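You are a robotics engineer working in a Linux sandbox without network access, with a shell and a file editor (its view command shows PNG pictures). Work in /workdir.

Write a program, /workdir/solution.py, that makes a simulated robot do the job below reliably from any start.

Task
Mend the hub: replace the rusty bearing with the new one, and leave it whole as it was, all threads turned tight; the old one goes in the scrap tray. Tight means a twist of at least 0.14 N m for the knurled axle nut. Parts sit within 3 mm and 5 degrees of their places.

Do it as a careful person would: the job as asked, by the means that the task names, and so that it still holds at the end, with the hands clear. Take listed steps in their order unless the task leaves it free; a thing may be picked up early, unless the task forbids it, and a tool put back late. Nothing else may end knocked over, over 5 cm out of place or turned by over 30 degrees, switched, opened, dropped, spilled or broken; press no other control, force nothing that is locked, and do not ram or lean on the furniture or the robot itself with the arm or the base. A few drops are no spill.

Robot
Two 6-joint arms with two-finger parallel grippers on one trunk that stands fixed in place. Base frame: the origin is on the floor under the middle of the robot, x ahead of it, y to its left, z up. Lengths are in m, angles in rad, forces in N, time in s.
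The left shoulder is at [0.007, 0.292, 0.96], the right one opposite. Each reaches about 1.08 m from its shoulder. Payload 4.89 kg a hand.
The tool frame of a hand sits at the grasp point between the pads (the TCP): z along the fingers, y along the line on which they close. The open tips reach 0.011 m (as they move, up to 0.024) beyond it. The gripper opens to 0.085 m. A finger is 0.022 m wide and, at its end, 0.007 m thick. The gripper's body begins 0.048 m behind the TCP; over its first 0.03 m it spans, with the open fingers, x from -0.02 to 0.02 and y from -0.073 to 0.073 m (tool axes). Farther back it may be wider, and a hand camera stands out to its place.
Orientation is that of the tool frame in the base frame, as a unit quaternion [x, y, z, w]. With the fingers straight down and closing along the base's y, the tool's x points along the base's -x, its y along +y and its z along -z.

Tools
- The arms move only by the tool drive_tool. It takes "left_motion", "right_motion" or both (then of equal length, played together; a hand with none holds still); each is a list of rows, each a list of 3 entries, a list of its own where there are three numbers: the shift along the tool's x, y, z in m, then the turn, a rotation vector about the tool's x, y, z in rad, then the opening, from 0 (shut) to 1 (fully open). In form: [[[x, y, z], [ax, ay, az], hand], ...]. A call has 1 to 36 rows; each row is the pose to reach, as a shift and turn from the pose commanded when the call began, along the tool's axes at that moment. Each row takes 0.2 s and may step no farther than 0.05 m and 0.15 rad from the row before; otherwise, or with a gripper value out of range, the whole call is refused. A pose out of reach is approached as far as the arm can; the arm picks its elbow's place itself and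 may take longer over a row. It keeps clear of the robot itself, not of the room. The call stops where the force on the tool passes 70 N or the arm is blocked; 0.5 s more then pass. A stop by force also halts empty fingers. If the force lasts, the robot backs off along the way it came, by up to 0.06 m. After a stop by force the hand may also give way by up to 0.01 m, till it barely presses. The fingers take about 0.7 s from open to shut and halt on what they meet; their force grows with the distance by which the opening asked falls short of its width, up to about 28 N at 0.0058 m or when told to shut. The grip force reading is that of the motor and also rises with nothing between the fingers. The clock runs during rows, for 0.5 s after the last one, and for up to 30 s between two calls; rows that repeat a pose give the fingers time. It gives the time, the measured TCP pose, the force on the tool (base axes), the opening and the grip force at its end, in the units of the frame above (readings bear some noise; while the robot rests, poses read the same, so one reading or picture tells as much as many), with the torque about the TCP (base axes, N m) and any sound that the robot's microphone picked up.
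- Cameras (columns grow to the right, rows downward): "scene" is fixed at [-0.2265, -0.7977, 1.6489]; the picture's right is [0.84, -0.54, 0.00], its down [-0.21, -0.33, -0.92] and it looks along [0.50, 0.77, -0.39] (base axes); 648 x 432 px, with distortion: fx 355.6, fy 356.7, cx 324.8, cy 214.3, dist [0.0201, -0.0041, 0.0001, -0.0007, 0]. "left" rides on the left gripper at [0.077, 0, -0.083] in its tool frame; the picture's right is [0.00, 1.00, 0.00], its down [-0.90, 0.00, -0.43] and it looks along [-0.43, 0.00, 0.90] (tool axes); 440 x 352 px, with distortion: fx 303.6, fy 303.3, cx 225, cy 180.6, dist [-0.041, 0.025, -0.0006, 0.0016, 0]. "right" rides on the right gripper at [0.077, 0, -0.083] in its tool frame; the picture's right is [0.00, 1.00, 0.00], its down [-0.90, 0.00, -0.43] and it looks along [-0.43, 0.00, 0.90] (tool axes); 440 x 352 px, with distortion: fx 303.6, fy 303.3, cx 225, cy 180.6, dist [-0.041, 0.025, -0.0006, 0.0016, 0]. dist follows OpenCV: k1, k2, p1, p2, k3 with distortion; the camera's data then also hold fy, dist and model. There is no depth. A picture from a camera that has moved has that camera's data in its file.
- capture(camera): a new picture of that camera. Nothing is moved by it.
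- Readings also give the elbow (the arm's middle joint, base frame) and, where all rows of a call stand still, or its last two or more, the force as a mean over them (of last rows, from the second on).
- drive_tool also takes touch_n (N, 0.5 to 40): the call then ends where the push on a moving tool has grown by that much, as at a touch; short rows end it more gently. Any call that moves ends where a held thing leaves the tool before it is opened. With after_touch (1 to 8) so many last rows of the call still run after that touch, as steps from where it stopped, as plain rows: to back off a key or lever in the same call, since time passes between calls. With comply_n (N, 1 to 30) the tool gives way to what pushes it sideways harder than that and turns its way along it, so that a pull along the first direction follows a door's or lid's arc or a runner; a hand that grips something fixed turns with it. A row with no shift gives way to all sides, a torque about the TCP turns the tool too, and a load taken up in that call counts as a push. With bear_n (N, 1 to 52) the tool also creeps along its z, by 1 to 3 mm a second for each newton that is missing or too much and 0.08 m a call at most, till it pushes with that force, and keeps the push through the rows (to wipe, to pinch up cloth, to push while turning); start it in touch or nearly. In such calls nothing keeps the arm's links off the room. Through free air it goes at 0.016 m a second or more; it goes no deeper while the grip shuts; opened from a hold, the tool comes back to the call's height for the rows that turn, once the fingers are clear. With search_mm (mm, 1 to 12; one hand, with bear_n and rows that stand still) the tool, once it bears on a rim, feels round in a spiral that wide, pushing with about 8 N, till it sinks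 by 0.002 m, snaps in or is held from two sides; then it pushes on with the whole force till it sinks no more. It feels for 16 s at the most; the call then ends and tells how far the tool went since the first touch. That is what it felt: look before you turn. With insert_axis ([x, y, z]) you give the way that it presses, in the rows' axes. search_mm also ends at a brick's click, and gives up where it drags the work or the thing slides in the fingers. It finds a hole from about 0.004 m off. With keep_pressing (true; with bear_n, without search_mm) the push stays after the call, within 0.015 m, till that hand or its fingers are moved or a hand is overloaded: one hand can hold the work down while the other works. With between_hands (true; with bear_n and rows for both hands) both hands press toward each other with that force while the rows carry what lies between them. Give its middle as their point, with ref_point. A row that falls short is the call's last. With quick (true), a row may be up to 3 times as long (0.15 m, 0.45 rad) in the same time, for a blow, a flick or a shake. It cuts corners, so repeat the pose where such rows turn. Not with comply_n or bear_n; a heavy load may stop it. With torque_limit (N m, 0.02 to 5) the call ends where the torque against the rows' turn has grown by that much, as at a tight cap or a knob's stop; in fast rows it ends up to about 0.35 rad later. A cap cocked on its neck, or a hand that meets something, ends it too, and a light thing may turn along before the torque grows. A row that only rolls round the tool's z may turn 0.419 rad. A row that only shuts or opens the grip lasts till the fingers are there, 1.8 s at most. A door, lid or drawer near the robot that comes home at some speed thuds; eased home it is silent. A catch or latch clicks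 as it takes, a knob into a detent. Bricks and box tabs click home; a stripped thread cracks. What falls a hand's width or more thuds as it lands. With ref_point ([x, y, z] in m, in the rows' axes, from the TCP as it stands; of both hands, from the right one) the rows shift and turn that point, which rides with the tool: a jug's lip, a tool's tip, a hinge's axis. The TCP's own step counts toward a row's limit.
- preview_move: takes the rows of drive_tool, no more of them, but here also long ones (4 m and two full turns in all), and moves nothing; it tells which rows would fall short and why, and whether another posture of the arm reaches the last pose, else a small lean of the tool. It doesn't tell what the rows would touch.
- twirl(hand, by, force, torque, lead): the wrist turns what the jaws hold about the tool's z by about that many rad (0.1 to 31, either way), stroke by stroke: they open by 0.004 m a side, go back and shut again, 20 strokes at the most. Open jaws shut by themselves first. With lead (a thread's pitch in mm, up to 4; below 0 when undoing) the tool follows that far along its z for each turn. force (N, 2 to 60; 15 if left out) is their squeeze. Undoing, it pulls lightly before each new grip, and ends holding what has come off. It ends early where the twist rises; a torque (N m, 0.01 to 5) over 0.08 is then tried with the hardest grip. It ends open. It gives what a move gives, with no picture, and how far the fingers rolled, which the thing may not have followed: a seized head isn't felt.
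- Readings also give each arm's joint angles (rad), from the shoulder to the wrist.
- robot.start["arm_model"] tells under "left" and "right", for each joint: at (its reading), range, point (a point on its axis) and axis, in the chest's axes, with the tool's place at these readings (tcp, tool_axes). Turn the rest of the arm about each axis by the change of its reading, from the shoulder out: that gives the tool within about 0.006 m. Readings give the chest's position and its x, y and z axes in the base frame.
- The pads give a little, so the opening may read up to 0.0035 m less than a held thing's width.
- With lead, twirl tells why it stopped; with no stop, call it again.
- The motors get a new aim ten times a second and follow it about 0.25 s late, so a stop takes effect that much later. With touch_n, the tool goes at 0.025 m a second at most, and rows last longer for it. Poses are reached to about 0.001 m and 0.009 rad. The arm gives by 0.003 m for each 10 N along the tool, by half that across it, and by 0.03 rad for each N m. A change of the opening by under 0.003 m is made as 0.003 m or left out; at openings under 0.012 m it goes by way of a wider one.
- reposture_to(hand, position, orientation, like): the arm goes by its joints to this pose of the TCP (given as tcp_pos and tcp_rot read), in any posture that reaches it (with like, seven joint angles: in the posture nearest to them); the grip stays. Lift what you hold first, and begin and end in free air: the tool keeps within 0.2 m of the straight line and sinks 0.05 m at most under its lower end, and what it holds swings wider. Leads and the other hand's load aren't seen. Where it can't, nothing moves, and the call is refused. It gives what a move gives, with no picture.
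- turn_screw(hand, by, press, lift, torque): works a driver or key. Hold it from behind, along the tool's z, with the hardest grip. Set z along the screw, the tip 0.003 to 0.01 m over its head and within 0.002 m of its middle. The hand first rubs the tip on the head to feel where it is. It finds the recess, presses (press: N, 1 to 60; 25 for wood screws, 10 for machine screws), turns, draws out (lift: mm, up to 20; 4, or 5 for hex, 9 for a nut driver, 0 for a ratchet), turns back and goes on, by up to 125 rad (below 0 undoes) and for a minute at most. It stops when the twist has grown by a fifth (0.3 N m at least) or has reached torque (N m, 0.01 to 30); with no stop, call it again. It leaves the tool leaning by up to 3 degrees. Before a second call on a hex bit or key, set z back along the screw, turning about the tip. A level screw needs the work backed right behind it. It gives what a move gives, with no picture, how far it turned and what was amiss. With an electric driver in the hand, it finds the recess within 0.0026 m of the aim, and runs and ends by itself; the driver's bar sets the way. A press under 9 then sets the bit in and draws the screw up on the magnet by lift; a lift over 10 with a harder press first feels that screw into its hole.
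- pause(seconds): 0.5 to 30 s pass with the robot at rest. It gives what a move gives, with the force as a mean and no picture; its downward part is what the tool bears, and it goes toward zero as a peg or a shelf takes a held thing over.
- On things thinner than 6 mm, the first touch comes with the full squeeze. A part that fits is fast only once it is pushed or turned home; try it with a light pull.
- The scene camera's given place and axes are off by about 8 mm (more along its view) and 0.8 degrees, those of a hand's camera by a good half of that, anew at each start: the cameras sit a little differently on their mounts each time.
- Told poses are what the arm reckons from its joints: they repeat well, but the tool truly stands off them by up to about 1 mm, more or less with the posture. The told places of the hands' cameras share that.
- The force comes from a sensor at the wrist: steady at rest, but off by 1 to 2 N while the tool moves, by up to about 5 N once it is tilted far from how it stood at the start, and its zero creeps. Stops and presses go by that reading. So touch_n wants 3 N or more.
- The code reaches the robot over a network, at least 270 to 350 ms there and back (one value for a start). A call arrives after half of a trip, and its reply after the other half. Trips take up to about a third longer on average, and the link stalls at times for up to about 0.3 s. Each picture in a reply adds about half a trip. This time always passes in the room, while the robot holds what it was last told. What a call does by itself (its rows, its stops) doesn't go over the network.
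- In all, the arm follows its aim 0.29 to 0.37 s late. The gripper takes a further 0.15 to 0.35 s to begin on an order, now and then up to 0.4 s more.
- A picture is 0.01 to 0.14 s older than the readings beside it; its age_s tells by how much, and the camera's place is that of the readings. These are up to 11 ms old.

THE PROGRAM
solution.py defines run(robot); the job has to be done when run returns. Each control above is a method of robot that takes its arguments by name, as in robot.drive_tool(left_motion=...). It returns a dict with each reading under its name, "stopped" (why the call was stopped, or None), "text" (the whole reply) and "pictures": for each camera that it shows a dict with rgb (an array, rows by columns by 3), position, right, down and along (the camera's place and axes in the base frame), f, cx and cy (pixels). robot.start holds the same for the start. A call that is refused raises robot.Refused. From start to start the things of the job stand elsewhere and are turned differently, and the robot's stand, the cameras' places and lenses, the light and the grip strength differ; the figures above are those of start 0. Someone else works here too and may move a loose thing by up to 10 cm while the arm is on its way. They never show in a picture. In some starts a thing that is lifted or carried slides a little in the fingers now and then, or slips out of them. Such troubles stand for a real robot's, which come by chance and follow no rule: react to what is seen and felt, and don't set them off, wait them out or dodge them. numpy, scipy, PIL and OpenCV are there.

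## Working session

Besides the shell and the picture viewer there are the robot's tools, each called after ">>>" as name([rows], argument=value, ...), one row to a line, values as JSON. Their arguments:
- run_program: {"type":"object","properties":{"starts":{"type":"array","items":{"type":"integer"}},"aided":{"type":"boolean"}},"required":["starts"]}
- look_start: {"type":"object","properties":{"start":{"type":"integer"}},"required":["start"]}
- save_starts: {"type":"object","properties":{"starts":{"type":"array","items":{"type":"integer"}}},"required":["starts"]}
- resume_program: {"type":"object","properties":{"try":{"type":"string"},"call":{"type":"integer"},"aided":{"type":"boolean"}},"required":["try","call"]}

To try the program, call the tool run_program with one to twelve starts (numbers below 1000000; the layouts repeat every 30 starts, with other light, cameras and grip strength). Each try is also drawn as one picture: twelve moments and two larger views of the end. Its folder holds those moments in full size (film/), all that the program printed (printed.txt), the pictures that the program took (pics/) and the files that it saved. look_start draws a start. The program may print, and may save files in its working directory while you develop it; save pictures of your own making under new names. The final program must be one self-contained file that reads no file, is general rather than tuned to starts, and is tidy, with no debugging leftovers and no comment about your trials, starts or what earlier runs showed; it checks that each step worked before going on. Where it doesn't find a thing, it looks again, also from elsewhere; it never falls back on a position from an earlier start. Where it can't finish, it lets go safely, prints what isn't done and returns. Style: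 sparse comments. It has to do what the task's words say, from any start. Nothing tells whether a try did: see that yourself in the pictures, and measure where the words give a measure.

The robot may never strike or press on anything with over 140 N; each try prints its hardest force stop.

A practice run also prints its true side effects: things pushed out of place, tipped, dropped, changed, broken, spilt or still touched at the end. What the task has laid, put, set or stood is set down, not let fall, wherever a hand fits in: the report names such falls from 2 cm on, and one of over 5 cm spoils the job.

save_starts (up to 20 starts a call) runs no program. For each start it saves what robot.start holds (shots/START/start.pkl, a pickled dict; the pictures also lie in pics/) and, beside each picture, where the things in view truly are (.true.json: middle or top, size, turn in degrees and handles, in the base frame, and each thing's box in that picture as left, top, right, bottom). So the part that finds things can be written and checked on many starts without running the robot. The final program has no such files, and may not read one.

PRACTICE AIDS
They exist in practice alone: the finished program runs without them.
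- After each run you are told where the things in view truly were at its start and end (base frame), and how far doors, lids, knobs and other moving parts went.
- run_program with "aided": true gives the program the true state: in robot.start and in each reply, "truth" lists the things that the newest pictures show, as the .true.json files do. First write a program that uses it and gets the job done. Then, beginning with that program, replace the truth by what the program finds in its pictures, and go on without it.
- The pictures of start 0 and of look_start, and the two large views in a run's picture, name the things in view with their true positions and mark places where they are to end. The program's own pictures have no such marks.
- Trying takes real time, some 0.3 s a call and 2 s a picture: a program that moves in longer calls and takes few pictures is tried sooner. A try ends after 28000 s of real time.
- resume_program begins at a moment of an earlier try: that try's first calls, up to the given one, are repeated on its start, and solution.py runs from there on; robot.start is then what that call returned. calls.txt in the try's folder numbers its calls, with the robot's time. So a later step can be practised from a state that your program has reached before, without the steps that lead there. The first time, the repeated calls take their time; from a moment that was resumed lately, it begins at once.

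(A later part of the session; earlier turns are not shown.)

>>> run_program(starts=[74], aided=true)

```text
start 74: the program ran to its end; ended at 761 s after 236 calls; force stops 0; side effects: none; picture: runs/013_start74/film.png
truly, at the start (base frame, m): new bearing middle [0.662, 0.065, 0.855], turned -167.0 degrees; hub shell middle [0.64, -0.11, 0.932], turned -90.0 degrees; dust cover middle [0.64, -0.11, 0.972], turned -90.0 degrees; knurled axle nut middle [0.64, -0.11, 0.986], turned -90.0 degrees; scrap top [0.68, -0.3, 0.854], turned -90.0 degrees; axle vise middle [0.64, -0.11, 0.922], turned -90.0 degrees; scrap tray middle [0.68, -0.3, 0.861], turned -90.0 degrees; tumble dryer power button middle [0.439, -0.26, 0.76], slid to -0.0 (shut 0.0, open 0.002); tumble dryer water tank middle [0.513, 0.078, 0.768], slid to 0.0 (shut 0.0, open 0.2); tumble dryer program dial middle [0.431, -0.105, 0.776], turned to -0.0 degrees (shut 0.0, open 315.0); tumble dryer start button middle [0.439, -0.365, 0.76], slid to -0.0 (shut 0.0, open 0.002)
truly, at the end (base frame, m): new bearing middle [0.64, -0.11, 0.901], turned -165.0 degrees; hub shell middle [0.64, -0.11, 0.932], turned -90.0 degrees; dust cover middle [0.64, -0.11, 0.972], turned -90.0 degrees; knurled axle nut middle [0.64, -0.11, 0.986], turned -75.0 degrees; rusty bearing middle [0.682, -0.299, 0.859], turned -91.0 degrees; scrap top [0.679, -0.3, 0.854], turned -90.0 degrees; axle vise middle [0.64, -0.11, 0.922], turned -90.0 degrees; scrap tray middle [0.679, -0.3, 0.861], turned -90.0 degrees; leaflet middle [0.899, -0.2, 0.978], turned -90.0 degrees; tumble dryer program dial middle [0.431, -0.105, 0.776], turned to -0.0 degrees (shut 0.0, open 315.0); tumble dryer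 water tank middle [0.513, 0.078, 0.768], slid to 0.0 (shut 0.0, open 0.2); tumble dryer power button middle [0.439, -0.26, 0.76], slid to -0.0 (shut 0.0, open 0.002); laundry tablet middle [0.977, 0.05, 0.862], turned 90.0 degrees
truly, parts that move: tumble dryer power button slides from 0 (shut) to 2 (open) mm: -0 at the start, -0 to -0 on the way, -0 at the end; tumble dryer water tank slides from 0 (shut) to 200 (open) mm: 0 at the start, 0 to 0 on the way, 0 at the end; tumble dryer program dial turns from 0 (shut) to 315 (open) degrees: -0 at the start, -0 to -0 on the way, -0 at the end; tumble dryer start button slides from 0 (shut) to 2 (open) mm: -0 at the start, -0 to -0 on the way, -0 at the end; foot pump pedal turns from 0 (shut) to 24 (open) degrees: -0 at the start, -0 to -0 on the way, -0 at the end; washing machine start button slides from 0 (shut) to 2 (open) mm: -0 at the start, -0 to -0 on the way, -0 at the end; tumble dryer door turns from 0 (shut) to 130 (open) degrees: 0 at the start, 0 to 0 on the way, 0 at the end; washing machine power button slides from 0 (shut) to 2 (open) mm: -0 at the start, -0 to -0 on the way, -0 at the end
```

```bash
cd /workdir; ls runs/013_start74; cat runs/013_start74/log.txt | cut -c1-330
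```

```text
calls.txt
film
film.png
log.txt
pics
printed.txt
shots.pkl
solution.py
every row is in reach
right hand would fall short: row 2 (row 2: joint 3 at its end (1 is at the shoulder); short by 0.42 m and 0.0 rad; no clear posture reaches the last pose from here) ['stopped', 'text', 'right hand would fall short', 'truth', 'pictures']
tw t 115.0 p [0.6405, -0.1104, 1.0067] q [0.996, -0.084, -0.001, -0.004] F [-0.5, 0.2, -0.5] T [-0.03, -0.07, -0.02] w 0.044 g 0.0
    > fingers rolled: -12.409
    > strokes: 6
tw t 179.0 p [0.6398, -0.1098, 1.0108] q [0.996, -0.084, -0.005, 0.004] F [-0.1, -0.2, -0.8] T [0.04, -0.02, -0.02] w 0.044 g 0.0
    > fingers rolled: -12.566
    > strokes: 5
tw t 242.1 p [0.6402, -0.1104, 1.0148] q [0.996, -0.084, 0.0, -0.004] F [0.3, -0.5, -0.6] T [0.07, 0.05, -0.02] w 0.044 g 0.1
    > fingers rolled: -12.566
    > strokes: 5
tw t 260.7 p [0.6397, -0.1104, 1.0206] q [0.996, -0.084, 0.0, -0.003] F [-0.1, -0.2, -1.7] T [0.04, -0.01, -0.02] w 0.0287 g 37.6
    > fingers rolled: -3.142
    > strokes: 2
    > stopped: it has come off its thread and is still held
down nut slide 0.002
grip cover t 292.0 p [0.6401, -0.1104, 0.9916] q [-0.002, 1.0, 0.0, -0.001] F [-0.1, 0.3, 0.0] T [-0.01, -0.03, -0.03] w 0.0367 g 37.7
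down cover slide 0.0004
grip shell t 316.2 p [0.6399, -0.1103, 0.9821] q [0.004, 1.0, 0.001, 0.001] F [0.2, 0.0, 0.4] T [-0.02, 0.04, 0.0] w 0.042 g 37.7
down shell slide 0.0007
grip spacer t 343.0 p [0.6396, -0.1098, 0.9569] q [-0.001, 1.0, -0.001, -0.001] F [0.8, -0.2, -0.1] T [0.07, 0.1, -0.01] w 0.0189 g 38.0
down spacer slide 0.0006
grip rusty t 367.6 p [0.6337, -0.1101, 0.9187] q [-0.002, 0.962, 0.0, 0.274] F [-1.0, 0.1, -0.8] T [-0.02, -0.21, -0.03] w 0.032 g 37.4
down rusty slide 0.0028
pick new t 400.8 p [0.6558, 0.0653, 0.8759] q [0.003, 0.96, -0.001, 0.279] F [-1.1, 0.1, -1.3] T [0.0, -0.28, -0.03] w 0.0308 g 37.9
push new 0.9853 False
in new 0.9771 [-1.1, 0.1, -1.9]
search t 426.9 p [0.6338, -0.11, 0.9238] q [0.002, 0.962, -0.002, 0.275] F [-0.8, 0.4, -1.6] T [-0.04, -0.19, -0.04] w 0.0308 g 37.3
in new 0.8959 [-0.6, 0.3, -0.5]
{'name': 'new bearing', 'centre': [0.64, -0.11, 0.901], 'size': [0.032, 0.032, 0.01], 'yaw': -165.0, 'tilt': 0, 'foot_top_z': [0.896, 0.906]}
pick spacer t 449.9 p [0.6207, -0.2147, 0.8997] q [0.0, 1.0, 0.002, 0.001] F [0.1, -0.1, 0.3] T [0.04, 0.03, 0.0] w 0.0189 g 37.9
push spacer 0.985 False
in spacer 0.9052 [0.5, 0.2, 0.6]
{'name': 'spacer sleeve', 'centre': [0.64, -0.11, 0.931], 'size': [0.019, 0.019, 0.05], 'yaw': -90.0, 'tilt': 0, 'foot_top_z': [0.906, 0.956]}
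pick shell t 486.2 p [0.55, -0.2001, 0.9348] q [0.0, 1.0, 0.001, -0.001] F [0.3, -0.3, 0.2] T [0.03, 0.04, 0.0] w 0.042 g 37.8
push shell 0.985 False
in shell 0.8967 [0.3, -0.1, 0.5]
{'name': 'hub shell', 'centre': [0.64, -0.11, 0.932], 'size': [0.058, 0.058, 0.07], 'yaw': -90.0, 'tilt': 0, 'foot_top_z': [0.897, 0.967]}
pick cover t 527.0 p [0.5299, -0.11, 0.8727] q [0.0, 1.0, 0.001, 0.0] F [0.4, 0.5, 0.8] T [-0.01, 0.05, -0.03] w 0.0367 g 37.9
push cover 0.9846 False
OFF [-0.0002  0.      0.0032]
in cover 0.9652 [-0.2, -0.4, 6.6]
OFF [ 0.0002 -0.0001 -0.0027]
{'name': 'dust cover', 'centre': [0.64, -0.11, 0.972], 'size': [0.037, 0.037, 0.011], 'yaw': -90.0, 'tilt': 0, 'foot_top_z': [0.967, 0.978]}
pick nut t 563.3 p [0.5312, -0.27, 0.8742] q [0.0, 1.0, 0.001, 0.0] F [0.4, 0.2, 0.0] T [-0.03, 0.04, -0.02] w 0.0287 g 38.0
push nut 0.9891 True
STOP stopped in row 3 (right hand): it sank and bears again, or is held from two sides; the commanded pose is now the measured one [ 0.64   -0.1101  1.0129]
search t 583.8 p [0.64, -0.1101, 1.0129] q [0.02, 1.0, 0.005, -0.002] F [0.7, 1.1, 0.7] T [0.01, 0.04, -0.03] w 0.0284 g 38.2
    > the right tool went since the first touch: [-0.0005, -0.0001, -0.0005]
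    > stopped in row 3 (right hand): it sank and bears again, or is held from two sides; the commanded pose is now the measured one
tw t 649.9 p [0.6399, -0.1101, 1.0079] q [0.914, 0.405, 0.001, -0.006] F [0.6, -0.2, -0.1] T [0.04, 0.09, -0.01] w 0.0423 g 0.1
    > fingers rolled: 17.977
    > strokes: 7
{'name': 'knurled axle nut', 'centre': [0.64, -0.11, 0.991], 'size': [0.029, 0.029, 0.014], 'yaw': -27.0, 'tilt': 0, 'foot_top_z': [0.984, 0.998]}
tw t 714.4 p [0.64, -0.11, 1.0045] q [0.914, 0.407, 0.002, -0.004] F [0.2, -0.2, 0.4] T [0.01, 0.02, -0.01] w 0.0423 g 0.2
    > fingers rolled: 15.708
    > strokes: 6
{'name': 'knurled axle nut', 'centre': [0.64, -0.11, 0.987], 'size': [0.029, 0.029, 0.014], 'yaw': 153.0, 'tilt': 0, 'foot_top_z': [0.98, 0.994]}
tw t 751.4 p [0.6401, -0.1103, 1.0035] q [-0.384, 0.923, 0.007, -0.002] F [0.1, -0.1, -0.4] T [0.02, 0.03, -0.02] w 0.0428 g 0.0
    > fingers rolled: 4.014
    > strokes: 4
    > stopped: the twist at the wrist rose to the torque asked for
{'name': 'knurled axle nut', 'centre': [0.64, -0.11, 0.986], 'size': [0.029, 0.029, 0.014], 'yaw': -75.0, 'tilt': 0, 'foot_top_z': [0.979, 0.993]}
regrip t 756.1 p [0.6401, -0.11, 1.0033] q [-0.001, 1.0, -0.001, -0.003] F [-0.2, 1.1, -0.1] T [0.03, -0.03, -0.02] w 0.0281 g 37.7
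STOP stopped in row 3 (right hand): the torque grew by the amount asked; the commanded pose is now the measured one [ 0.64   -0.1099  1.0033]
torque t 757.5 p [0.64, -0.1099, 1.0033] q [0.004, 1.0, -0.002, 0.0] F [0.5, 0.3, -0.4] T [-0.01, 0.07, -0.15] w 0.0281 g 37.5
    > stopped in row 3 (right hand): the torque grew by the amount asked; the commanded pose is now the measured one
```

View /workdir/runs/013_start74/film.png

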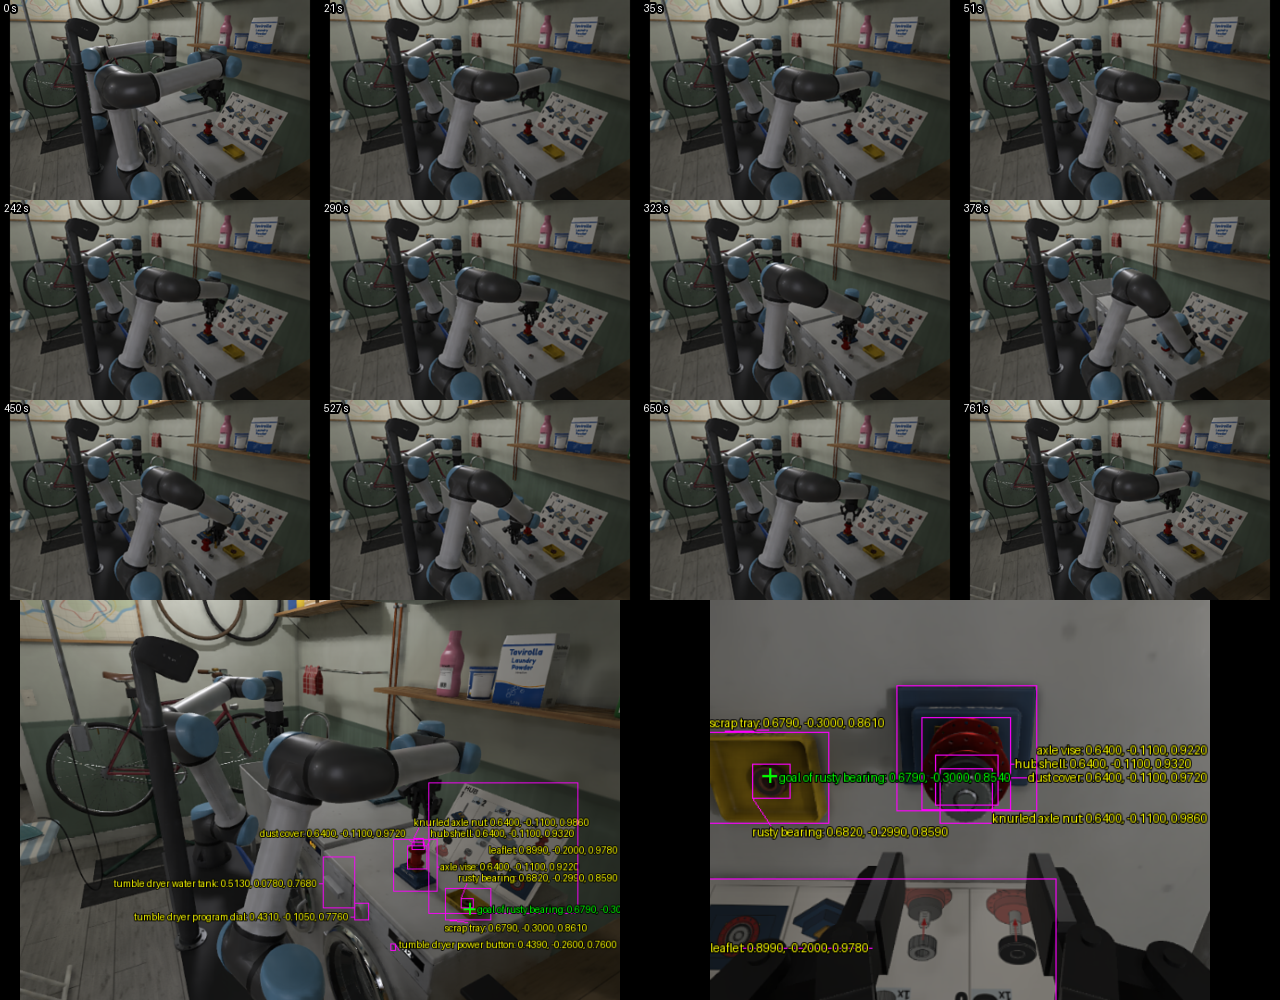

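>>> run_program(starts=[15,45,14,31,35,50,56,58,46], aided=true)

```text
start 15: the program ran to its end; ended at 803 s after 246 calls; force stops 0; side effects: none; picture: runs/014_start15/film.png
truly, at the start (base frame, m): new bearing middle [0.632, 0.057, 0.855], turned 48.0 degrees; hub shell middle [0.64, -0.11, 0.932], turned -90.0 degrees; dust cover middle [0.64, -0.11, 0.972], turned -90.0 degrees; knurled axle nut middle [0.64, -0.11, 0.986], turned -90.0 degrees; scrap top [0.68, -0.3, 0.854], turned -90.0 degrees; scrap tray middle [0.68, -0.3, 0.861], turned -90.0 degrees; axle vise middle [0.64, -0.11, 0.922], turned -90.0 degrees; tumble dryer power button middle [0.439, -0.26, 0.76], slid to -0.0 (shut 0.0, open 0.002); tumble dryer start button middle [0.439, -0.365, 0.76], slid to -0.0 (shut 0.0, open 0.002); foot pump pedal middle [0.45, -0.59, 0.867], turned to -0.0 degrees (shut 0.0, open 24.0); tumble dryer program dial middle [0.431, -0.105, 0.776], turned to -0.0 degrees (shut 0.0, open 315.0)
truly, at the end (base frame, m): new bearing middle [0.64, -0.11, 0.901], turned 47.0 degrees; hub shell middle [0.64, -0.11, 0.932], turned -91.0 degrees; dust cover middle [0.64, -0.11, 0.972], turned -90.0 degrees; knurled axle nut middle [0.64, -0.11, 0.986], turned -82.0 degrees; rusty bearing middle [0.682, -0.302, 0.859], turned -90.0 degrees; scrap top [0.68, -0.3, 0.854], turned -90.0 degrees; axle vise middle [0.64, -0.11, 0.922], turned -90.0 degrees; scrap tray middle [0.68, -0.3, 0.861], turned -90.0 degrees; leaflet middle [0.889, -0.202, 0.978], turned -90.0 degrees; tumble dryer program dial middle [0.431, -0.105, 0.776], turned to -0.0 degrees (shut 0.0, open 315.0); tumble dryer water tank middle [0.513, 0.078, 0.768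], slid to 0.0 (shut 0.0, open 0.2); tumble dryer power button middle [0.439, -0.26, 0.76], slid to -0.0 (shut 0.0, open 0.002); laundry tablet middle [0.977, 0.05, 0.862], turned 90.0 degrees
truly, parts that move: tumble dryer power button slides from 0 (shut) to 2 (open) mm: -0 at the start, -0 to -0 on the way, -0 at the end; tumble dryer start button slides from 0 (shut) to 2 (open) mm: -0 at the start, -0 to -0 on the way, -0 at the end; foot pump pedal turns from 0 (shut) to 24 (open) degrees: -0 at the start, -0 to -0 on the way, -0 at the end; tumble dryer program dial turns from 0 (shut) to 315 (open) degrees: -0 at the start, -0 to -0 on the way, -0 at the end; tumble dryer water tank slides from 0 (shut) to 200 (open) mm: 0 at the start, 0 to 0 on the way, 0 at the end; washing machine start button slides from 0 (shut) to 2 (open) mm: -0 at the start, -0 to -0 on the way, -0 at the end; tumble dryer door turns from 0 (shut) to 130 (open) degrees: 0 at the start, 0 to 0 on the way, 0 at the end; washing machine power button slides from 0 (shut) to 2 (open) mm: -0 at the start, -0 to -0 on the way, -0 at the end

start 45: the program ran to its end; ended at 737 s after 233 calls; force stops 0; side effects: none; picture: runs/014_start45/film.png
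truly, at the start (base frame, m): new bearing middle [0.632, 0.057, 0.855], turned 48.0 degrees; hub shell middle [0.64, -0.11, 0.932], turned -90.0 degrees; dust cover middle [0.64, -0.11, 0.972], turned -90.0 degrees; knurled axle nut middle [0.64, -0.11, 0.986], turned -90.0 degrees; scrap top [0.68, -0.3, 0.854], turned -90.0 degrees; tumble dryer water tank middle [0.513, 0.078, 0.768], slid to 0.0 (shut 0.0, open 0.2); axle vise middle [0.64, -0.11, 0.922], turned -90.0 degrees; scrap tray middle [0.68, -0.3, 0.861], turned -90.0 degrees; washing machine start button middle [0.464, 0.275, 0.76], slid to -0.0 (shut 0.0, open 0.002); tumble dryer program dial middle [0.431, -0.105, 0.776], turned to -0.0 degrees (shut 0.0, open 315.0)
truly, at the end (base frame, m): new bearing middle [0.64, -0.11, 0.901], turned 47.0 degrees; hub shell middle [0.64, -0.11, 0.932], turned -90.0 degrees; dust cover middle [0.64, -0.11, 0.972], turned -102.0 degrees; knurled axle nut middle [0.64, -0.11, 0.986], turned -89.0 degrees; rusty bearing middle [0.679, -0.299, 0.859], turned -90.0 degrees; scrap top [0.68, -0.3, 0.854], turned -90.0 degrees; axle vise middle [0.64, -0.11, 0.922], turned -90.0 degrees; scrap tray middle [0.68, -0.3, 0.861], turned -90.0 degrees; leaflet middle [0.889, -0.202, 0.978], turned -90.0 degrees; tumble dryer program dial middle [0.431, -0.105, 0.776], turned to -0.0 degrees (shut 0.0, open 315.0); tumble dryer water tank middle [0.513, 0.078, 0.768], slid to 0.0 (shut 0.0, open 0.2); laundry tablet middle [0.977, 0.05, 0.862], turned 90.0 degrees
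truly, parts that move: tumble dryer water tank slides from 0 (shut) to 200 (open) mm: 0 at the start, 0 to 0 on the way, 0 at the end; washing machine start button slides from 0 (shut) to 2 (open) mm: -0 at the start, -0 to -0 on the way, -0 at the end; tumble dryer program dial turns from 0 (shut) to 315 (open) degrees: -0 at the start, -0 to -0 on the way, -0 at the end; tumble dryer power button slides from 0 (shut) to 2 (open) mm: -0 at the start, -0 to -0 on the way, -0 at the end; tumble dryer door turns from 0 (shut) to 130 (open) degrees: 0 at the start, 0 to 0 on the way, 0 at the end; washing machine power button slides from 0 (shut) to 2 (open) mm: -0 at the start, -0 to -0 on the way, -0 at the end

start 14: the program ran to its end; ended at 821 s after 260 calls; force stops 0; side effects: none; picture: runs/014_start14/film.png
truly, at the start (base frame, m): new bearing middle [0.662, 0.065, 0.855], turned -167.0 degrees; hub shell middle [0.64, -0.11, 0.932], turned -90.0 degrees; dust cover middle [0.64, -0.11, 0.972], turned -90.0 degrees; knurled axle nut middle [0.64, -0.11, 0.986], turned -90.0 degrees; scrap top [0.68, -0.3, 0.854], turned -90.0 degrees; scrap tray middle [0.68, -0.3, 0.861], turned -90.0 degrees; axle vise middle [0.64, -0.11, 0.922], turned -90.0 degrees; tumble dryer power button middle [0.439, -0.26, 0.76], slid to -0.0 (shut 0.0, open 0.002)
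truly, at the end (base frame, m): new bearing middle [0.64, -0.11, 0.901], turned -163.0 degrees; hub shell middle [0.64, -0.11, 0.932], turned -90.0 degrees; dust cover middle [0.64, -0.11, 0.972], turned -90.0 degrees; knurled axle nut middle [0.64, -0.11, 0.986], turned -155.0 degrees; rusty bearing middle [0.68, -0.3, 0.859], turned -90.0 degrees; scrap top [0.68, -0.3, 0.854], turned -90.0 degrees; axle vise middle [0.64, -0.11, 0.922], turned -90.0 degrees; scrap tray middle [0.68, -0.3, 0.861], turned -90.0 degrees; leaflet middle [0.899, -0.2, 0.978], turned -90.0 degrees; tumble dryer program dial middle [0.431, -0.105, 0.776], turned to -0.0 degrees (shut 0.0, open 315.0); tumble dryer water tank middle [0.513, 0.078, 0.768], slid to 0.0 (shut 0.0, open 0.2); tumble dryer power button middle [0.439, -0.26, 0.76], slid to -0.0 (shut 0.0, open 0.002); laundry tablet middle [0.977, 0.05, 0.862], turned 90.0 degrees
truly, parts that move: tumble dryer power button slides from 0 (shut) to 2 (open) mm: -0 at the start, -0 to -0 on the way, -0 at the end; tumble dryer program dial turns from 0 (shut) to 315 (open) degrees: -0 at the start, -0 to -0 on the way, -0 at the end; tumble dryer water tank slides from 0 (shut) to 200 (open) mm: 0 at the start, 0 to 0 on the way, 0 at the end; washing machine start button slides from 0 (shut) to 2 (open) mm: -0 at the start, -0 to -0 on the way, -0 at the end; tumble dryer door turns from 0 (shut) to 130 (open) degrees: 0 at the start, 0 to 0 on the way, 0 at the end; washing machine power button slides from 0 (shut) to 2 (open) mm: -0 at the start, -0 to -0 on the way, -0 at the end; tumble dryer start button slides from 0 (shut) to 2 (open) mm: -0 at the start, -0 to -0 on the way, -0 at the end

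start 31: the program ran to its end; ended at 788 s after 248 calls; force stops 0; side effects: none; picture: runs/014_start31/film.png
truly, at the start (base frame, m): new bearing middle [0.58, 0.028, 0.855], turned 132.0 degrees; hub shell middle [0.59, -0.11, 0.932], turned -90.0 degrees; dust cover middle [0.59, -0.11, 0.972], turned -90.0 degrees; knurled axle nut middle [0.59, -0.11, 0.986], turned -90.0 degrees; scrap top [0.63, -0.3, 0.854], turned -90.0 degrees; scrap tray middle [0.63, -0.3, 0.861], turned -90.0 degrees; axle vise middle [0.59, -0.11, 0.922], turned -90.0 degrees; foot pump pedal middle [0.4, -0.59, 0.867], turned to -0.0 degrees (shut 0.0, open 24.0); leaflet middle [0.849, -0.202, 0.978], turned -89.0 degrees
truly, at the end (base frame, m): new bearing middle [0.59, -0.11, 0.901], turned 133.0 degrees; hub shell middle [0.59, -0.109, 0.932], turned -90.0 degrees; dust cover middle [0.59, -0.109, 0.972], turned -89.0 degrees; knurled axle nut middle [0.59, -0.11, 0.986], turned -83.0 degrees; rusty bearing middle [0.63, -0.3, 0.859], turned -90.0 degrees; scrap top [0.63, -0.3, 0.854], turned -90.0 degrees; axle vise middle [0.59, -0.11, 0.922], turned -90.0 degrees; scrap tray middle [0.63, -0.3, 0.861], turned -90.0 degrees; leaflet middle [0.849, -0.202, 0.978], turned -89.0 degrees; tumble dryer program dial middle [0.381, -0.105, 0.776], turned to -0.0 degrees (shut 0.0, open 315.0); tumble dryer water tank middle [0.463, 0.079, 0.768], slid to 0.0 (shut 0.0, open 0.2); tumble dryer power button middle [0.389, -0.26, 0.76], slid to -0.0 (shut 0.0, open 0.002); laundry tablet middle [0.927, 0.05, 0.862], turned 90.0 degrees
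truly, parts that move: foot pump pedal turns from 0 (shut) to 24 (open) degrees: -0 at the start, -0 to -0 on the way, -0 at the end; tumble dryer program dial turns from 0 (shut) to 315 (open) degrees: -0 at the start, -0 to -0 on the way, -0 at the end; tumble dryer water tank slides from 0 (shut) to 200 (open) mm: 0 at the start, 0 to 0 on the way, 0 at the end; tumble dryer power button slides from 0 (shut) to 2 (open) mm: -0 at the start, -0 to -0 on the way, -0 at the end; tumble dryer start button slides from 0 (shut) to 2 (open) mm: -0 at the start, -0 to -0 on the way, -0 at the end; washing machine start button slides from 0 (shut) to 2 (open) mm: -0 at the start, -0 to -0 on the way, -0 at the end; tumble dryer door turns from 0 (shut) to 130 (open) degrees: 0 at the start, 0 to 0 on the way, 0 at the end; washing machine power button slides from 0 (shut) to 2 (open) mm: -0 at the start, -0 to -0 on the way, -0 at the end

start 35: the program ran to its end; ended at 779 s after 247 calls; force stops 0; side effects: none; picture: runs/014_start35/film.png
truly, at the start (base frame, m): new bearing middle [0.688, -0.003, 0.855], turned 151.0 degrees; hub shell middle [0.69, -0.11, 0.932], turned -90.0 degrees; dust cover middle [0.69, -0.11, 0.972], turned -90.0 degrees; knurled axle nut middle [0.69, -0.11, 0.986], turned -90.0 degrees; scrap top [0.73, -0.3, 0.854], turned -90.0 degrees; scrap tray middle [0.73, -0.3, 0.861], turned -90.0 degrees; axle vise middle [0.69, -0.11, 0.922], turned -90.0 degrees; tumble dryer water tank middle [0.563, 0.078, 0.768], slid to 0.0 (shut 0.0, open 0.2)
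truly, at the end (base frame, m): new bearing middle [0.69, -0.11, 0.901], turned 151.0 degrees; hub shell middle [0.69, -0.11, 0.932], turned -90.0 degrees; dust cover middle [0.69, -0.11, 0.972], turned -92.0 degrees; knurled axle nut middle [0.69, -0.11, 0.986], turned -89.0 degrees; rusty bearing middle [0.731, -0.299, 0.859], turned -83.0 degrees; scrap top [0.73, -0.3, 0.854], turned -90.0 degrees; axle vise middle [0.69, -0.11, 0.922], turned -90.0 degrees; leaflet middle [0.891, -0.193, 0.978], turned -89.0 degrees; scrap tray middle [0.73, -0.3, 0.861], turned -90.0 degrees; tumble dryer program dial middle [0.481, -0.105, 0.776], turned to -0.0 degrees (shut 0.0, open 315.0); tumble dryer water tank middle [0.563, 0.078, 0.768], slid to 0.0 (shut 0.0, open 0.2); tumble dryer power button middle [0.489, -0.26, 0.76], slid to -0.0 (shut 0.0, open 0.002)
truly, parts that move: tumble dryer water tank slides from 0 (shut) to 200 (open) mm: 0 at the start, 0 to 0 on the way, 0 at the end; tumble dryer program dial turns from 0 (shut) to 315 (open) degrees: -0 at the start, -0 to -0 on the way, -0 at the end; tumble dryer power button slides from 0 (shut) to 2 (open) mm: -0 at the start, -0 to -0 on the way, -0 at the end; tumble dryer start button slides from 0 (shut) to 2 (open) mm: -0 at the start, -0 to -0 on the way, -0 at the end; foot pump pedal turns from 0 (shut) to 24 (open) degrees: -0 at the start, -0 to -0 on the way, -0 at the end; washing machine start button slides from 0 (shut) to 2 (open) mm: -0 at the start, -0 to -0 on the way, -0 at the end; tumble dryer door turns from 0 (shut) to 130 (open) degrees: 0 at the start, 0 to 0 on the way, 0 at the end

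start 50: the program ran to its end; ended at 758 s after 241 calls; force stops 0; side effects: none; picture: runs/014_start50/film.png
truly, at the start (base frame, m): new bearing middle [0.634, 0.018, 0.855], turned -20.0 degrees; hub shell middle [0.64, -0.11, 0.932], turned -90.0 degrees; dust cover middle [0.64, -0.11, 0.972], turned -90.0 degrees; knurled axle nut middle [0.64, -0.11, 0.986], turned -90.0 degrees; scrap top [0.68, -0.3, 0.854], turned -90.0 degrees; axle vise middle [0.64, -0.11, 0.922], turned -90.0 degrees; tumble dryer water tank middle [0.513, 0.078, 0.768], slid to 0.0 (shut 0.0, open 0.2); scrap tray middle [0.68, -0.3, 0.861], turned -90.0 degrees
truly, at the end (base frame, m): new bearing middle [0.64, -0.11, 0.901], turned -19.0 degrees; hub shell middle [0.64, -0.11, 0.932], turned -90.0 degrees; dust cover middle [0.64, -0.11, 0.972], turned -90.0 degrees; knurled axle nut middle [0.64, -0.11, 0.986], turned -83.0 degrees; rusty bearing middle [0.681, -0.3, 0.859], turned -90.0 degrees; scrap top [0.68, -0.3, 0.854], turned -90.0 degrees; axle vise middle [0.64, -0.11, 0.922], turned -90.0 degrees; leaflet middle [0.885, -0.203, 0.978], turned -88.0 degrees; scrap tray middle [0.68, -0.3, 0.861], turned -90.0 degrees; tumble dryer program dial middle [0.431, -0.105, 0.776], turned to -0.0 degrees (shut 0.0, open 315.0); tumble dryer water tank middle [0.513, 0.078, 0.768], slid to 0.0 (shut 0.0, open 0.2); tumble dryer power button middle [0.439, -0.26, 0.76], slid to -0.0 (shut 0.0, open 0.002); laundry tablet middle [0.977, 0.05, 0.862], turned 90.0 degrees
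truly, parts that move: tumble dryer water tank slides from 0 (shut) to 200 (open) mm: 0 at the start, 0 to 0 on the way, 0 at the end; tumble dryer program dial turns from 0 (shut) to 315 (open) degrees: -0 at the start, -0 to -0 on the way, -0 at the end; tumble dryer power button slides from 0 (shut) to 2 (open) mm: -0 at the start, -0 to -0 on the way, -0 at the end; washing machine start button slides from 0 (shut) to 2 (open) mm: -0 at the start, -0 to -0 on the way, -0 at the end; tumble dryer door turns from 0 (shut) to 130 (open) degrees: 0 at the start, 0 to 0 on the way, 0 at the end; washing machine power button slides from 0 (shut) to 2 (open) mm: -0 at the start, -0 to -0 on the way, -0 at the end; tumble dryer start button slides from 0 (shut) to 2 (open) mm: -0 at the start, -0 to -0 on the way, -0 at the end

start 56: the program ran to its end; ended at 799 s after 252 calls; force stops 0; side effects: none; picture: runs/014_start56/film.png
truly, at the start (base frame, m): new bearing middle [0.741, 0.03, 0.855], turned -38.0 degrees; hub shell middle [0.74, -0.11, 0.932], turned -90.0 degrees; dust cover middle [0.74, -0.11, 0.972], turned -90.0 degrees; knurled axle nut middle [0.74, -0.11, 0.986], turned -90.0 degrees; scrap top [0.78, -0.3, 0.854], turned -90.0 degrees; tumble dryer water tank middle [0.613, 0.079, 0.768], slid to 0.0 (shut 0.0, open 0.2); tumble dryer program dial middle [0.531, -0.105, 0.776], turned to -0.0 degrees (shut 0.0, open 315.0); axle vise middle [0.74, -0.11, 0.922], turned -90.0 degrees
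truly, at the end (base frame, m): new bearing middle [0.739, -0.11, 0.901], turned -38.0 degrees; hub shell middle [0.739, -0.11, 0.932], turned -89.0 degrees; dust cover middle [0.739, -0.11, 0.972], turned -89.0 degrees; knurled axle nut middle [0.739, -0.11, 0.986], turned -83.0 degrees; rusty bearing middle [0.78, -0.3, 0.859], turned -90.0 degrees; scrap top [0.78, -0.3, 0.854], turned -90.0 degrees; axle vise middle [0.739, -0.11, 0.922], turned -89.0 degrees; scrap tray middle [0.78, -0.3, 0.861], turned -90.0 degrees; leaflet middle [0.991, -0.202, 0.978], turned -90.0 degrees; tumble dryer program dial middle [0.531, -0.105, 0.776], turned to -0.0 degrees (shut 0.0, open 315.0); tumble dryer water tank middle [0.613, 0.079, 0.768], slid to 0.0 (shut 0.0, open 0.2); tumble dryer power button middle [0.539, -0.26, 0.76], slid to -0.0 (shut 0.0, open 0.002)
truly, parts that move: tumble dryer water tank slides from 0 (shut) to 200 (open) mm: 0 at the start, 0 to 0 on the way, 0 at the end; tumble dryer program dial turns from 0 (shut) to 315 (open) degrees: -0 at the start, -0 to -0 on the way, -0 at the end; tumble dryer power button slides from 0 (shut) to 2 (open) mm: -0 at the start, -0 to -0 on the way, -0 at the end; washing machine start button slides from 0 (shut) to 2 (open) mm: -0 at the start, -0 to -0 on the way, -0 at the end; tumble dryer door turns from 0 (shut) to 130 (open) degrees: 0 at the start, 0 to 0 on the way, 0 at the end; washing machine power button slides from 0 (shut) to 2 (open) mm: -0 at the start, -0 to -0 on the way, -0 at the end; tumble dryer start button slides from 0 (shut) to 2 (open) mm: -0 at the start, -0 to -0 on the way, -0 at the end

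start 58: the program ran to its end; ended at 763 s after 242 calls; force stops 0; side effects: none; picture: runs/014_start58/film.png
truly, at the start (base frame, m): new bearing middle [0.61, 0.036, 0.855], turned -33.0 degrees; hub shell middle [0.59, -0.11, 0.932], turned -90.0 degrees; dust cover middle [0.59, -0.11, 0.972], turned -90.0 degrees; knurled axle nut middle [0.59, -0.11, 0.986], turned -90.0 degrees; scrap top [0.63, -0.3, 0.854], turned -90.0 degrees; scrap tray middle [0.63, -0.3, 0.861], turned -90.0 degrees; axle vise middle [0.59, -0.11, 0.922], turned -90.0 degrees
truly, at the end (base frame, m): new bearing middle [0.59, -0.11, 0.901], turned -33.0 degrees; hub shell middle [0.59, -0.109, 0.932], turned -90.0 degrees; dust cover middle [0.59, -0.11, 0.972], turned -90.0 degrees; knurled axle nut middle [0.59, -0.11, 0.986], turned -81.0 degrees; rusty bearing middle [0.63, -0.299, 0.859], turned -90.0 degrees; scrap top [0.63, -0.3, 0.854], turned -90.0 degrees; axle vise middle [0.59, -0.11, 0.922], turned -90.0 degrees; scrap tray middle [0.63, -0.3, 0.861], turned -90.0 degrees; leaflet middle [0.849, -0.2, 0.978], turned -90.0 degrees; tumble dryer program dial middle [0.381, -0.105, 0.776], turned to -0.0 degrees (shut 0.0, open 315.0); tumble dryer water tank middle [0.463, 0.078, 0.768], slid to 0.0 (shut 0.0, open 0.2); tumble dryer power button middle [0.389, -0.26, 0.76], slid to -0.0 (shut 0.0, open 0.002); laundry tablet middle [0.927, 0.05, 0.862], turned 90.0 degrees
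truly, parts that move: tumble dryer program dial turns from 0 (shut) to 315 (open) degrees: -0 at the start, -0 to -0 on the way, -0 at the end; tumble dryer water tank slides from 0 (shut) to 200 (open) mm: 0 at the start, 0 to 0 on the way, 0 at the end; tumble dryer power button slides from 0 (shut) to 2 (open) mm: -0 at the start, -0 to -0 on the way, -0 at the end; washing machine start button slides from 0 (shut) to 2 (open) mm: -0 at the start, -0 to -0 on the way, -0 at the end; tumble dryer door turns from 0 (shut) to 130 (open) degrees: 0 at the start, 0 to 0 on the way, 0 at the end; tumble dryer start button slides from 0 (shut) to 2 (open) mm: -0 at the start, -0 to -0 on the way, -0 at the end

start 46: the program ran to its end; ended at 779 s after 243 calls; force stops 0; side effects: none; picture: runs/014_start46/film.png
truly, at the start (base frame, m): new bearing middle [0.586, 0.0, 0.855], turned 109.0 degrees; hub shell middle [0.54, -0.16, 0.932], turned -90.0 degrees; dust cover middle [0.54, -0.16, 0.972], turned -90.0 degrees; knurled axle nut middle [0.54, -0.16, 0.986], turned -90.0 degrees; scrap top [0.58, -0.35, 0.854], turned -90.0 degrees; scrap tray middle [0.58, -0.35, 0.861], turned -90.0 degrees; axle vise middle [0.54, -0.16, 0.922], turned -90.0 degrees
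truly, at the end (base frame, m): new bearing middle [0.54, -0.16, 0.901], turned 105.0 degrees; hub shell middle [0.54, -0.16, 0.932], turned -90.0 degrees; dust cover middle [0.54, -0.16, 0.972], turned -90.0 degrees; knurled axle nut middle [0.54, -0.16, 0.986], turned -83.0 degrees; rusty bearing middle [0.58, -0.35, 0.859], turned -89.0 degrees; scrap top [0.58, -0.35, 0.854], turned -90.0 degrees; axle vise middle [0.54, -0.16, 0.922], turned -90.0 degrees; leaflet middle [0.78, -0.255, 0.978], turned -88.0 degrees; scrap tray middle [0.58, -0.35, 0.861], turned -90.0 degrees; tumble dryer program dial middle [0.331, -0.155, 0.776], turned to -0.0 degrees (shut 0.0, open 315.0); tumble dryer water tank middle [0.413, 0.028, 0.768], slid to 0.0 (shut 0.0, open 0.2); tumble dryer power button middle [0.339, -0.31, 0.76], slid to -0.0 (shut 0.0, open 0.002); laundry tablet middle [0.877, 0.0, 0.862], turned 90.0 degrees
truly, parts that move: tumble dryer program dial turns from 0 (shut) to 315 (open) degrees: -0 at the start, -0 to -0 on the way, -0 at the end; tumble dryer water tank slides from 0 (shut) to 200 (open) mm: 0 at the start, 0 to 0 on the way, 0 at the end; tumble dryer power button slides from 0 (shut) to 2 (open) mm: -0 at the start, -0 to -0 on the way, -0 at the end; tumble dryer start button slides from 0 (shut) to 2 (open) mm: -0 at the start, -0 to -0 on the way, -0 at the end; foot pump pedal turns from 0 (shut) to 24 (open) degrees: -0 at the start, -0 to -0 on the way, -0 at the end; washing machine start button slides from 0 (shut) to 2 (open) mm: -0 at the start, -0 to -0 on the way, -0 at the end; tumble dryer door turns from 0 (shut) to 130 (open) degrees: 0 at the start, 0 to 0 on the way, 0 at the end
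```

```bash
cd /workdir; for d in runs/014_*; do echo "== $d"; grep -E "LOST|MOVED|STOP|OFF|slide|push|^in |rolled|stopped:|^torque" $d/log.txt | cut -c1-110 | sed 's/; the commanded.*//; s/stopped in row//; s/    > fingers rolled//' | tr '\n' '|' ; echo; done
```

```text
== runs/014_start14
: -12.409|: -12.566|: -12.566|: -7.662|down nut slide 0.0096|down cover slide 0.0|down shell slide 0.0006|down spacer slide -0.0001|down rusty slide 0.0025|STOP  4 (right hand): the held thing left the tool|LOST new (array([0.011, 0.164, 0.855]), 0)|push new 0.9847 False|in new 0.8958 [0.2, 0.9, 1.8]|push spacer 0.9845 False|in spacer 0.9062 [0.3, -0.1, 1.3]|push shell 0.9846 False|in shell 0.897 [-0.7, 0.0, 1.0]|push cover 0.9848 False|OFF [ 0.00053 -0.00024  0.0032 ]|in cover 0.9652 [-0.6, -0.6, 6.9]|OFF [-0.0004 -0.0007 -0.0035]|push nut 0.9887 True|STOP  3 (right hand): it sank and bears again, or is held from two sides|: 18.151|: 15.708|: 3.543|    > stopped: the twist at the wrist rose to the torque asked for|STOP  3 (right hand): the torque grew by the amount asked|torque t 816.9 p [0.6399, -0.1099, 1.0028] q [0.003, 1.0, 0.0, 0.0] F [0.6, -0.9, 0.8] T [0.12, 0.09, -0.11] w|
== runs/014_start15
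: -12.409|: -12.566|: -12.566|: -3.142|    > stopped: it has come off its thread and is still held|down nut slide 0.0016|down cover slide -0.0005|down shell slide 0.0003|down spacer slide -0.0007|down rusty slide 0.0034|OFF [-2.44360274e-03  4.00000000e-05 -4.41821433e-04]|push new 0.9854 False|in new 0.8968 [-1.3, 0.0, 2.7]|push spacer 0.9849 False|in spacer 0.9063 [-0.3, -0.4, 1.6]|push shell 0.9845 False|in shell 0.9172 [2.0, 2.3, -2.3]|in shell 0.8968 [-3.3, 1.0, 2.0]|OFF [ 1.4e-03 -1.7e-03  1.0e-04]|push cover 0.9849 False|in cover 0.9665 [-0.4, -0.4, 1.6]|push nut 0.9901 True|STOP  3 (right hand): it sank and bears again, or is held from two sides|: 17.977|: 15.708|: 3.665|    > stopped: the twist at the wrist rose to the torque asked for|STOP  11 (right hand): the torque grew by the amount asked|torque t 799.0 p [0.6402, -0.1095, 1.0031] q [0.045, 0.999, 0.0, 0.001] F [-0.3, -0.7, 0.4] T [0.1, -0.04, -0.|
== runs/014_start31
: -12.409|: -12.566|: -12.566|: -3.142|    > stopped: it has come off its thread and is still held|down nut slide 0.0035|down cover slide -0.0002|down shell slide -0.0002|down spacer slide 0.0005|down rusty slide 0.0033|OFF [-8.43167810e-04 -1.00000000e-04  1.91590774e-03]|push new 0.9854 False|in new 0.8969 [1.8, -0.3, 1.9]|push spacer 0.9849 False|in spacer 0.906 [0.3, 0.3, 0.0]|push shell 0.9856 False|in shell 0.9171 [3.5, -1.2, -3.0]|in shell 0.897 [1.7, -0.2, -0.4]|push cover 0.9856 False|in cover 0.9662 [1.2, -0.9, 0.2]|OFF [-2.0e-03  1.0e-05 -4.2e-04]|push nut 0.9895 True|STOP  3 (right hand): it sank and bears again, or is held from two sides|: 17.977|: 15.708|: 3.77|    > stopped: the twist at the wrist rose to the torque asked for|STOP  3 (right hand): the torque grew by the amount asked|torque t 784.5 p [0.5899, -0.1099, 1.0029] q [0.004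, 1.0, 0.003, -0.002] F [-0.2, -0.1, -0.7] T [0.02, -0.05, |
== runs/014_start35
: -12.409|: -12.566|: -12.566|: -3.142|    > stopped: it has come off its thread and is still held|down nut slide 0.0023|down cover slide 0.0|down shell slide 0.0001|down spacer slide -0.0004|down rusty slide 0.0036|push new 0.9853 False|in new 0.8969 [1.0, 0.9, 2.2]|push spacer 0.9845 False|in spacer 0.9063 [0.7, -0.2, 1.1]|push shell 0.9853 False|in shell 0.8964 [0.2, 0.5, 0.8]|push cover 0.9849 False|in cover 0.9661 [1.1, 0.1, 1.3]|push nut 0.9907 True|STOP  3 (right hand): it sank and bears again, or is held from two sides|: 18.151|: 15.708|: 3.962|    > stopped: the twist at the wrist rose to the torque asked for|STOP  3 (right hand): the torque grew by the amount asked|torque t 775.2 p [0.6904, -0.11, 1.0035] q [0.006, 1.0, -0.001, 0.001] F [0.7, 0.1, 0.5] T [0.03, 0.13, -0.12]|
== runs/014_start45
: -12.409|: -12.566|: -12.566|: -3.142|    > stopped: it has come off its thread and is still held|down nut slide 0.0036|down cover slide -0.0006|down shell slide 0.0001|down spacer slide -0.0006|down rusty slide 0.0029|push new 0.9848 False|in new 0.8965 [0.5, -0.9, 2.6]|push spacer 0.9847 False|in spacer 0.9053 [-0.4, -0.4, 2.3]|push shell 0.9848 False|in shell 0.8968 [-0.2, 0.1, 1.8]|push cover 0.9852 False|OFF [-0.00066  0.00045  0.0032 ]|in cover 0.9652 [-0.8, -0.4, 8.1]|OFF [ 0.0006 -0.0002 -0.0029]|push nut 0.9893 True|STOP  3 (right hand): it sank and bears again, or is held from two sides|: 17.977|: 15.708|: 3.962|    > stopped: the twist at the wrist rose to the torque asked for|STOP  3 (right hand): the torque grew by the amount asked|torque t 733.5 p [0.6397, -0.11, 1.0035] q [0.003, 1.0, -0.001, 0.0] F [-0.7, -0.5, 0.8] T [0.04, -0.03, -0.1]|
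== runs/014_start46
: -12.409|: -12.392|: -12.741|: -3.142|    > stopped: it has come off its thread and is still held|down nut slide 0.0022|down cover slide 0.0007|down shell slide 0.0002|down spacer slide -0.0002|down rusty slide 0.003|OFF [-0.0022  0.0009  0.    ]|push new 0.9849 False|in new 0.9784 [-0.8, -0.2, -0.9]|in new 0.8963 [-0.8, -0.1, 0.1]|push spacer 0.9853 False|in spacer 0.9061 [0.3, -0.7, 0.9]|push shell 0.9847 False|in shell 0.8964 [0.8, -0.3, 0.6]|push cover 0.9845 False|in cover 0.9658 [0.3, -0.7, 1.1]|push nut 0.9893 True|STOP  3 (right hand): it sank and bears again, or is held from two sides|: 18.151|: 15.708|: 3.718|    > stopped: the twist at the wrist rose to the torque asked for|STOP  15 (right hand): the torque grew by the amount asked|torque t 774.7 p [0.5398, -0.1601, 1.0029] q [0.065, 0.998, 0.0, 0.0] F [0.5, -0.8, 0.0] T [0.09, 0.1, -0.11] |
== runs/014_start50
: -12.409|: -12.566|: -12.566|: -3.142|    > stopped: it has come off its thread and is still held|down nut slide 0.0011|down cover slide 0.0003|down shell slide 0.0003|down spacer slide -0.0005|down rusty slide 0.0029|push new 0.985 False|in new 0.8959 [0.0, 0.1, 0.5]|push spacer 0.9851 False|in spacer 0.906 [-0.4, -1.1, 0.8]|push shell 0.9845 False|in shell 0.8962 [-0.7, -0.9, 0.2]|push cover 0.985 False|OFF [0.00022 0.00044 0.0033 ]|in cover 0.9653 [-2.0, -1.6, 5.8]|OFF [ 0.     -0.0007 -0.0037]|push nut 0.9897 True|STOP  3 (right hand): it sank and bears again, or is held from two sides|: 17.977|: 15.882|: 3.508|    > stopped: the twist at the wrist rose to the torque asked for|STOP  3 (right hand): the torque grew by the amount asked|torque t 754.1 p [0.6403, -0.1099, 1.0028] q [0.003, 1.0, 0.001, 0.0] F [-0.9, -1.1, -1.0] T [0.15, -0.1, -0.1|
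== runs/014_start56
: -12.409|: -12.392|: -12.566|: -3.142|    > stopped: it has come off its thread and is still held|down nut slide 0.0025|down cover slide 0.0011|down shell slide -0.0002|down spacer slide -0.0001|down rusty slide 0.0029|MOVED late new [-0.037  0.092  0.855]|MOVED new [-0.037  0.092  0.855]|push new 0.9848 False|in new 0.8963 [0.2, 0.7, 0.1]|push spacer 0.985 False|in spacer 0.9061 [0.0, 0.4, -0.1]|push shell 0.9853 False|in shell 0.8967 [-0.2, 1.1, 0.2]|push cover 0.9844 False|OFF [-0.00054  0.00012  0.0033 ]|in cover 0.9653 [-0.4, 0.1, 6.0]|OFF [ 0.0003 -0.0008 -0.0034]|push nut 0.9891 True|: 18.151|: 15.708|: 3.56|    > stopped: the twist at the wrist rose to the torque asked for|STOP  4 (right hand): the torque grew by the amount asked|torque t 794.8 p [0.74, -0.1098, 1.0032] q [0.011, 1.0, 0.002, -0.002] F [1.1, 0.3, -1.5] T [0.01, 0.17, -0.12|
== runs/014_start58
: -12.409|: -12.566|: -12.566|: -3.142|    > stopped: it has come off its thread and is still held|down nut slide 0.0049|down cover slide 0.0002|down shell slide -0.0005|down spacer slide -0.0004|down rusty slide 0.0029|push new 0.9929 True|in new 0.8958 [0.9, -0.2, 1.2]|push spacer 0.9854 False|in spacer 0.9058 [0.2, 0.5, 1.6]|push shell 0.9848 False|in shell 0.8969 [0.4, 0.3, 1.4]|push cover 0.9856 False|OFF [ 0.0004  -0.00071  0.0033 ]|in cover 0.9653 [1.8, -1.5, 7.6]|OFF [-0.0004  0.0007 -0.0038]|push nut 0.989 True|STOP  3 (right hand): it sank and bears again, or is held from two sides|: 17.977|: 15.708|: 4.014|    > stopped: the twist at the wrist rose to the torque asked for|STOP  9 (right hand): the torque grew by the amount asked|torque t 759.4 p [0.5898, -0.1108, 1.0034] q [0.036, 0.999, -0.003, 0.001] F [-0.1, 0.4, -0.1] T [-0.05, 0.02,|
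```

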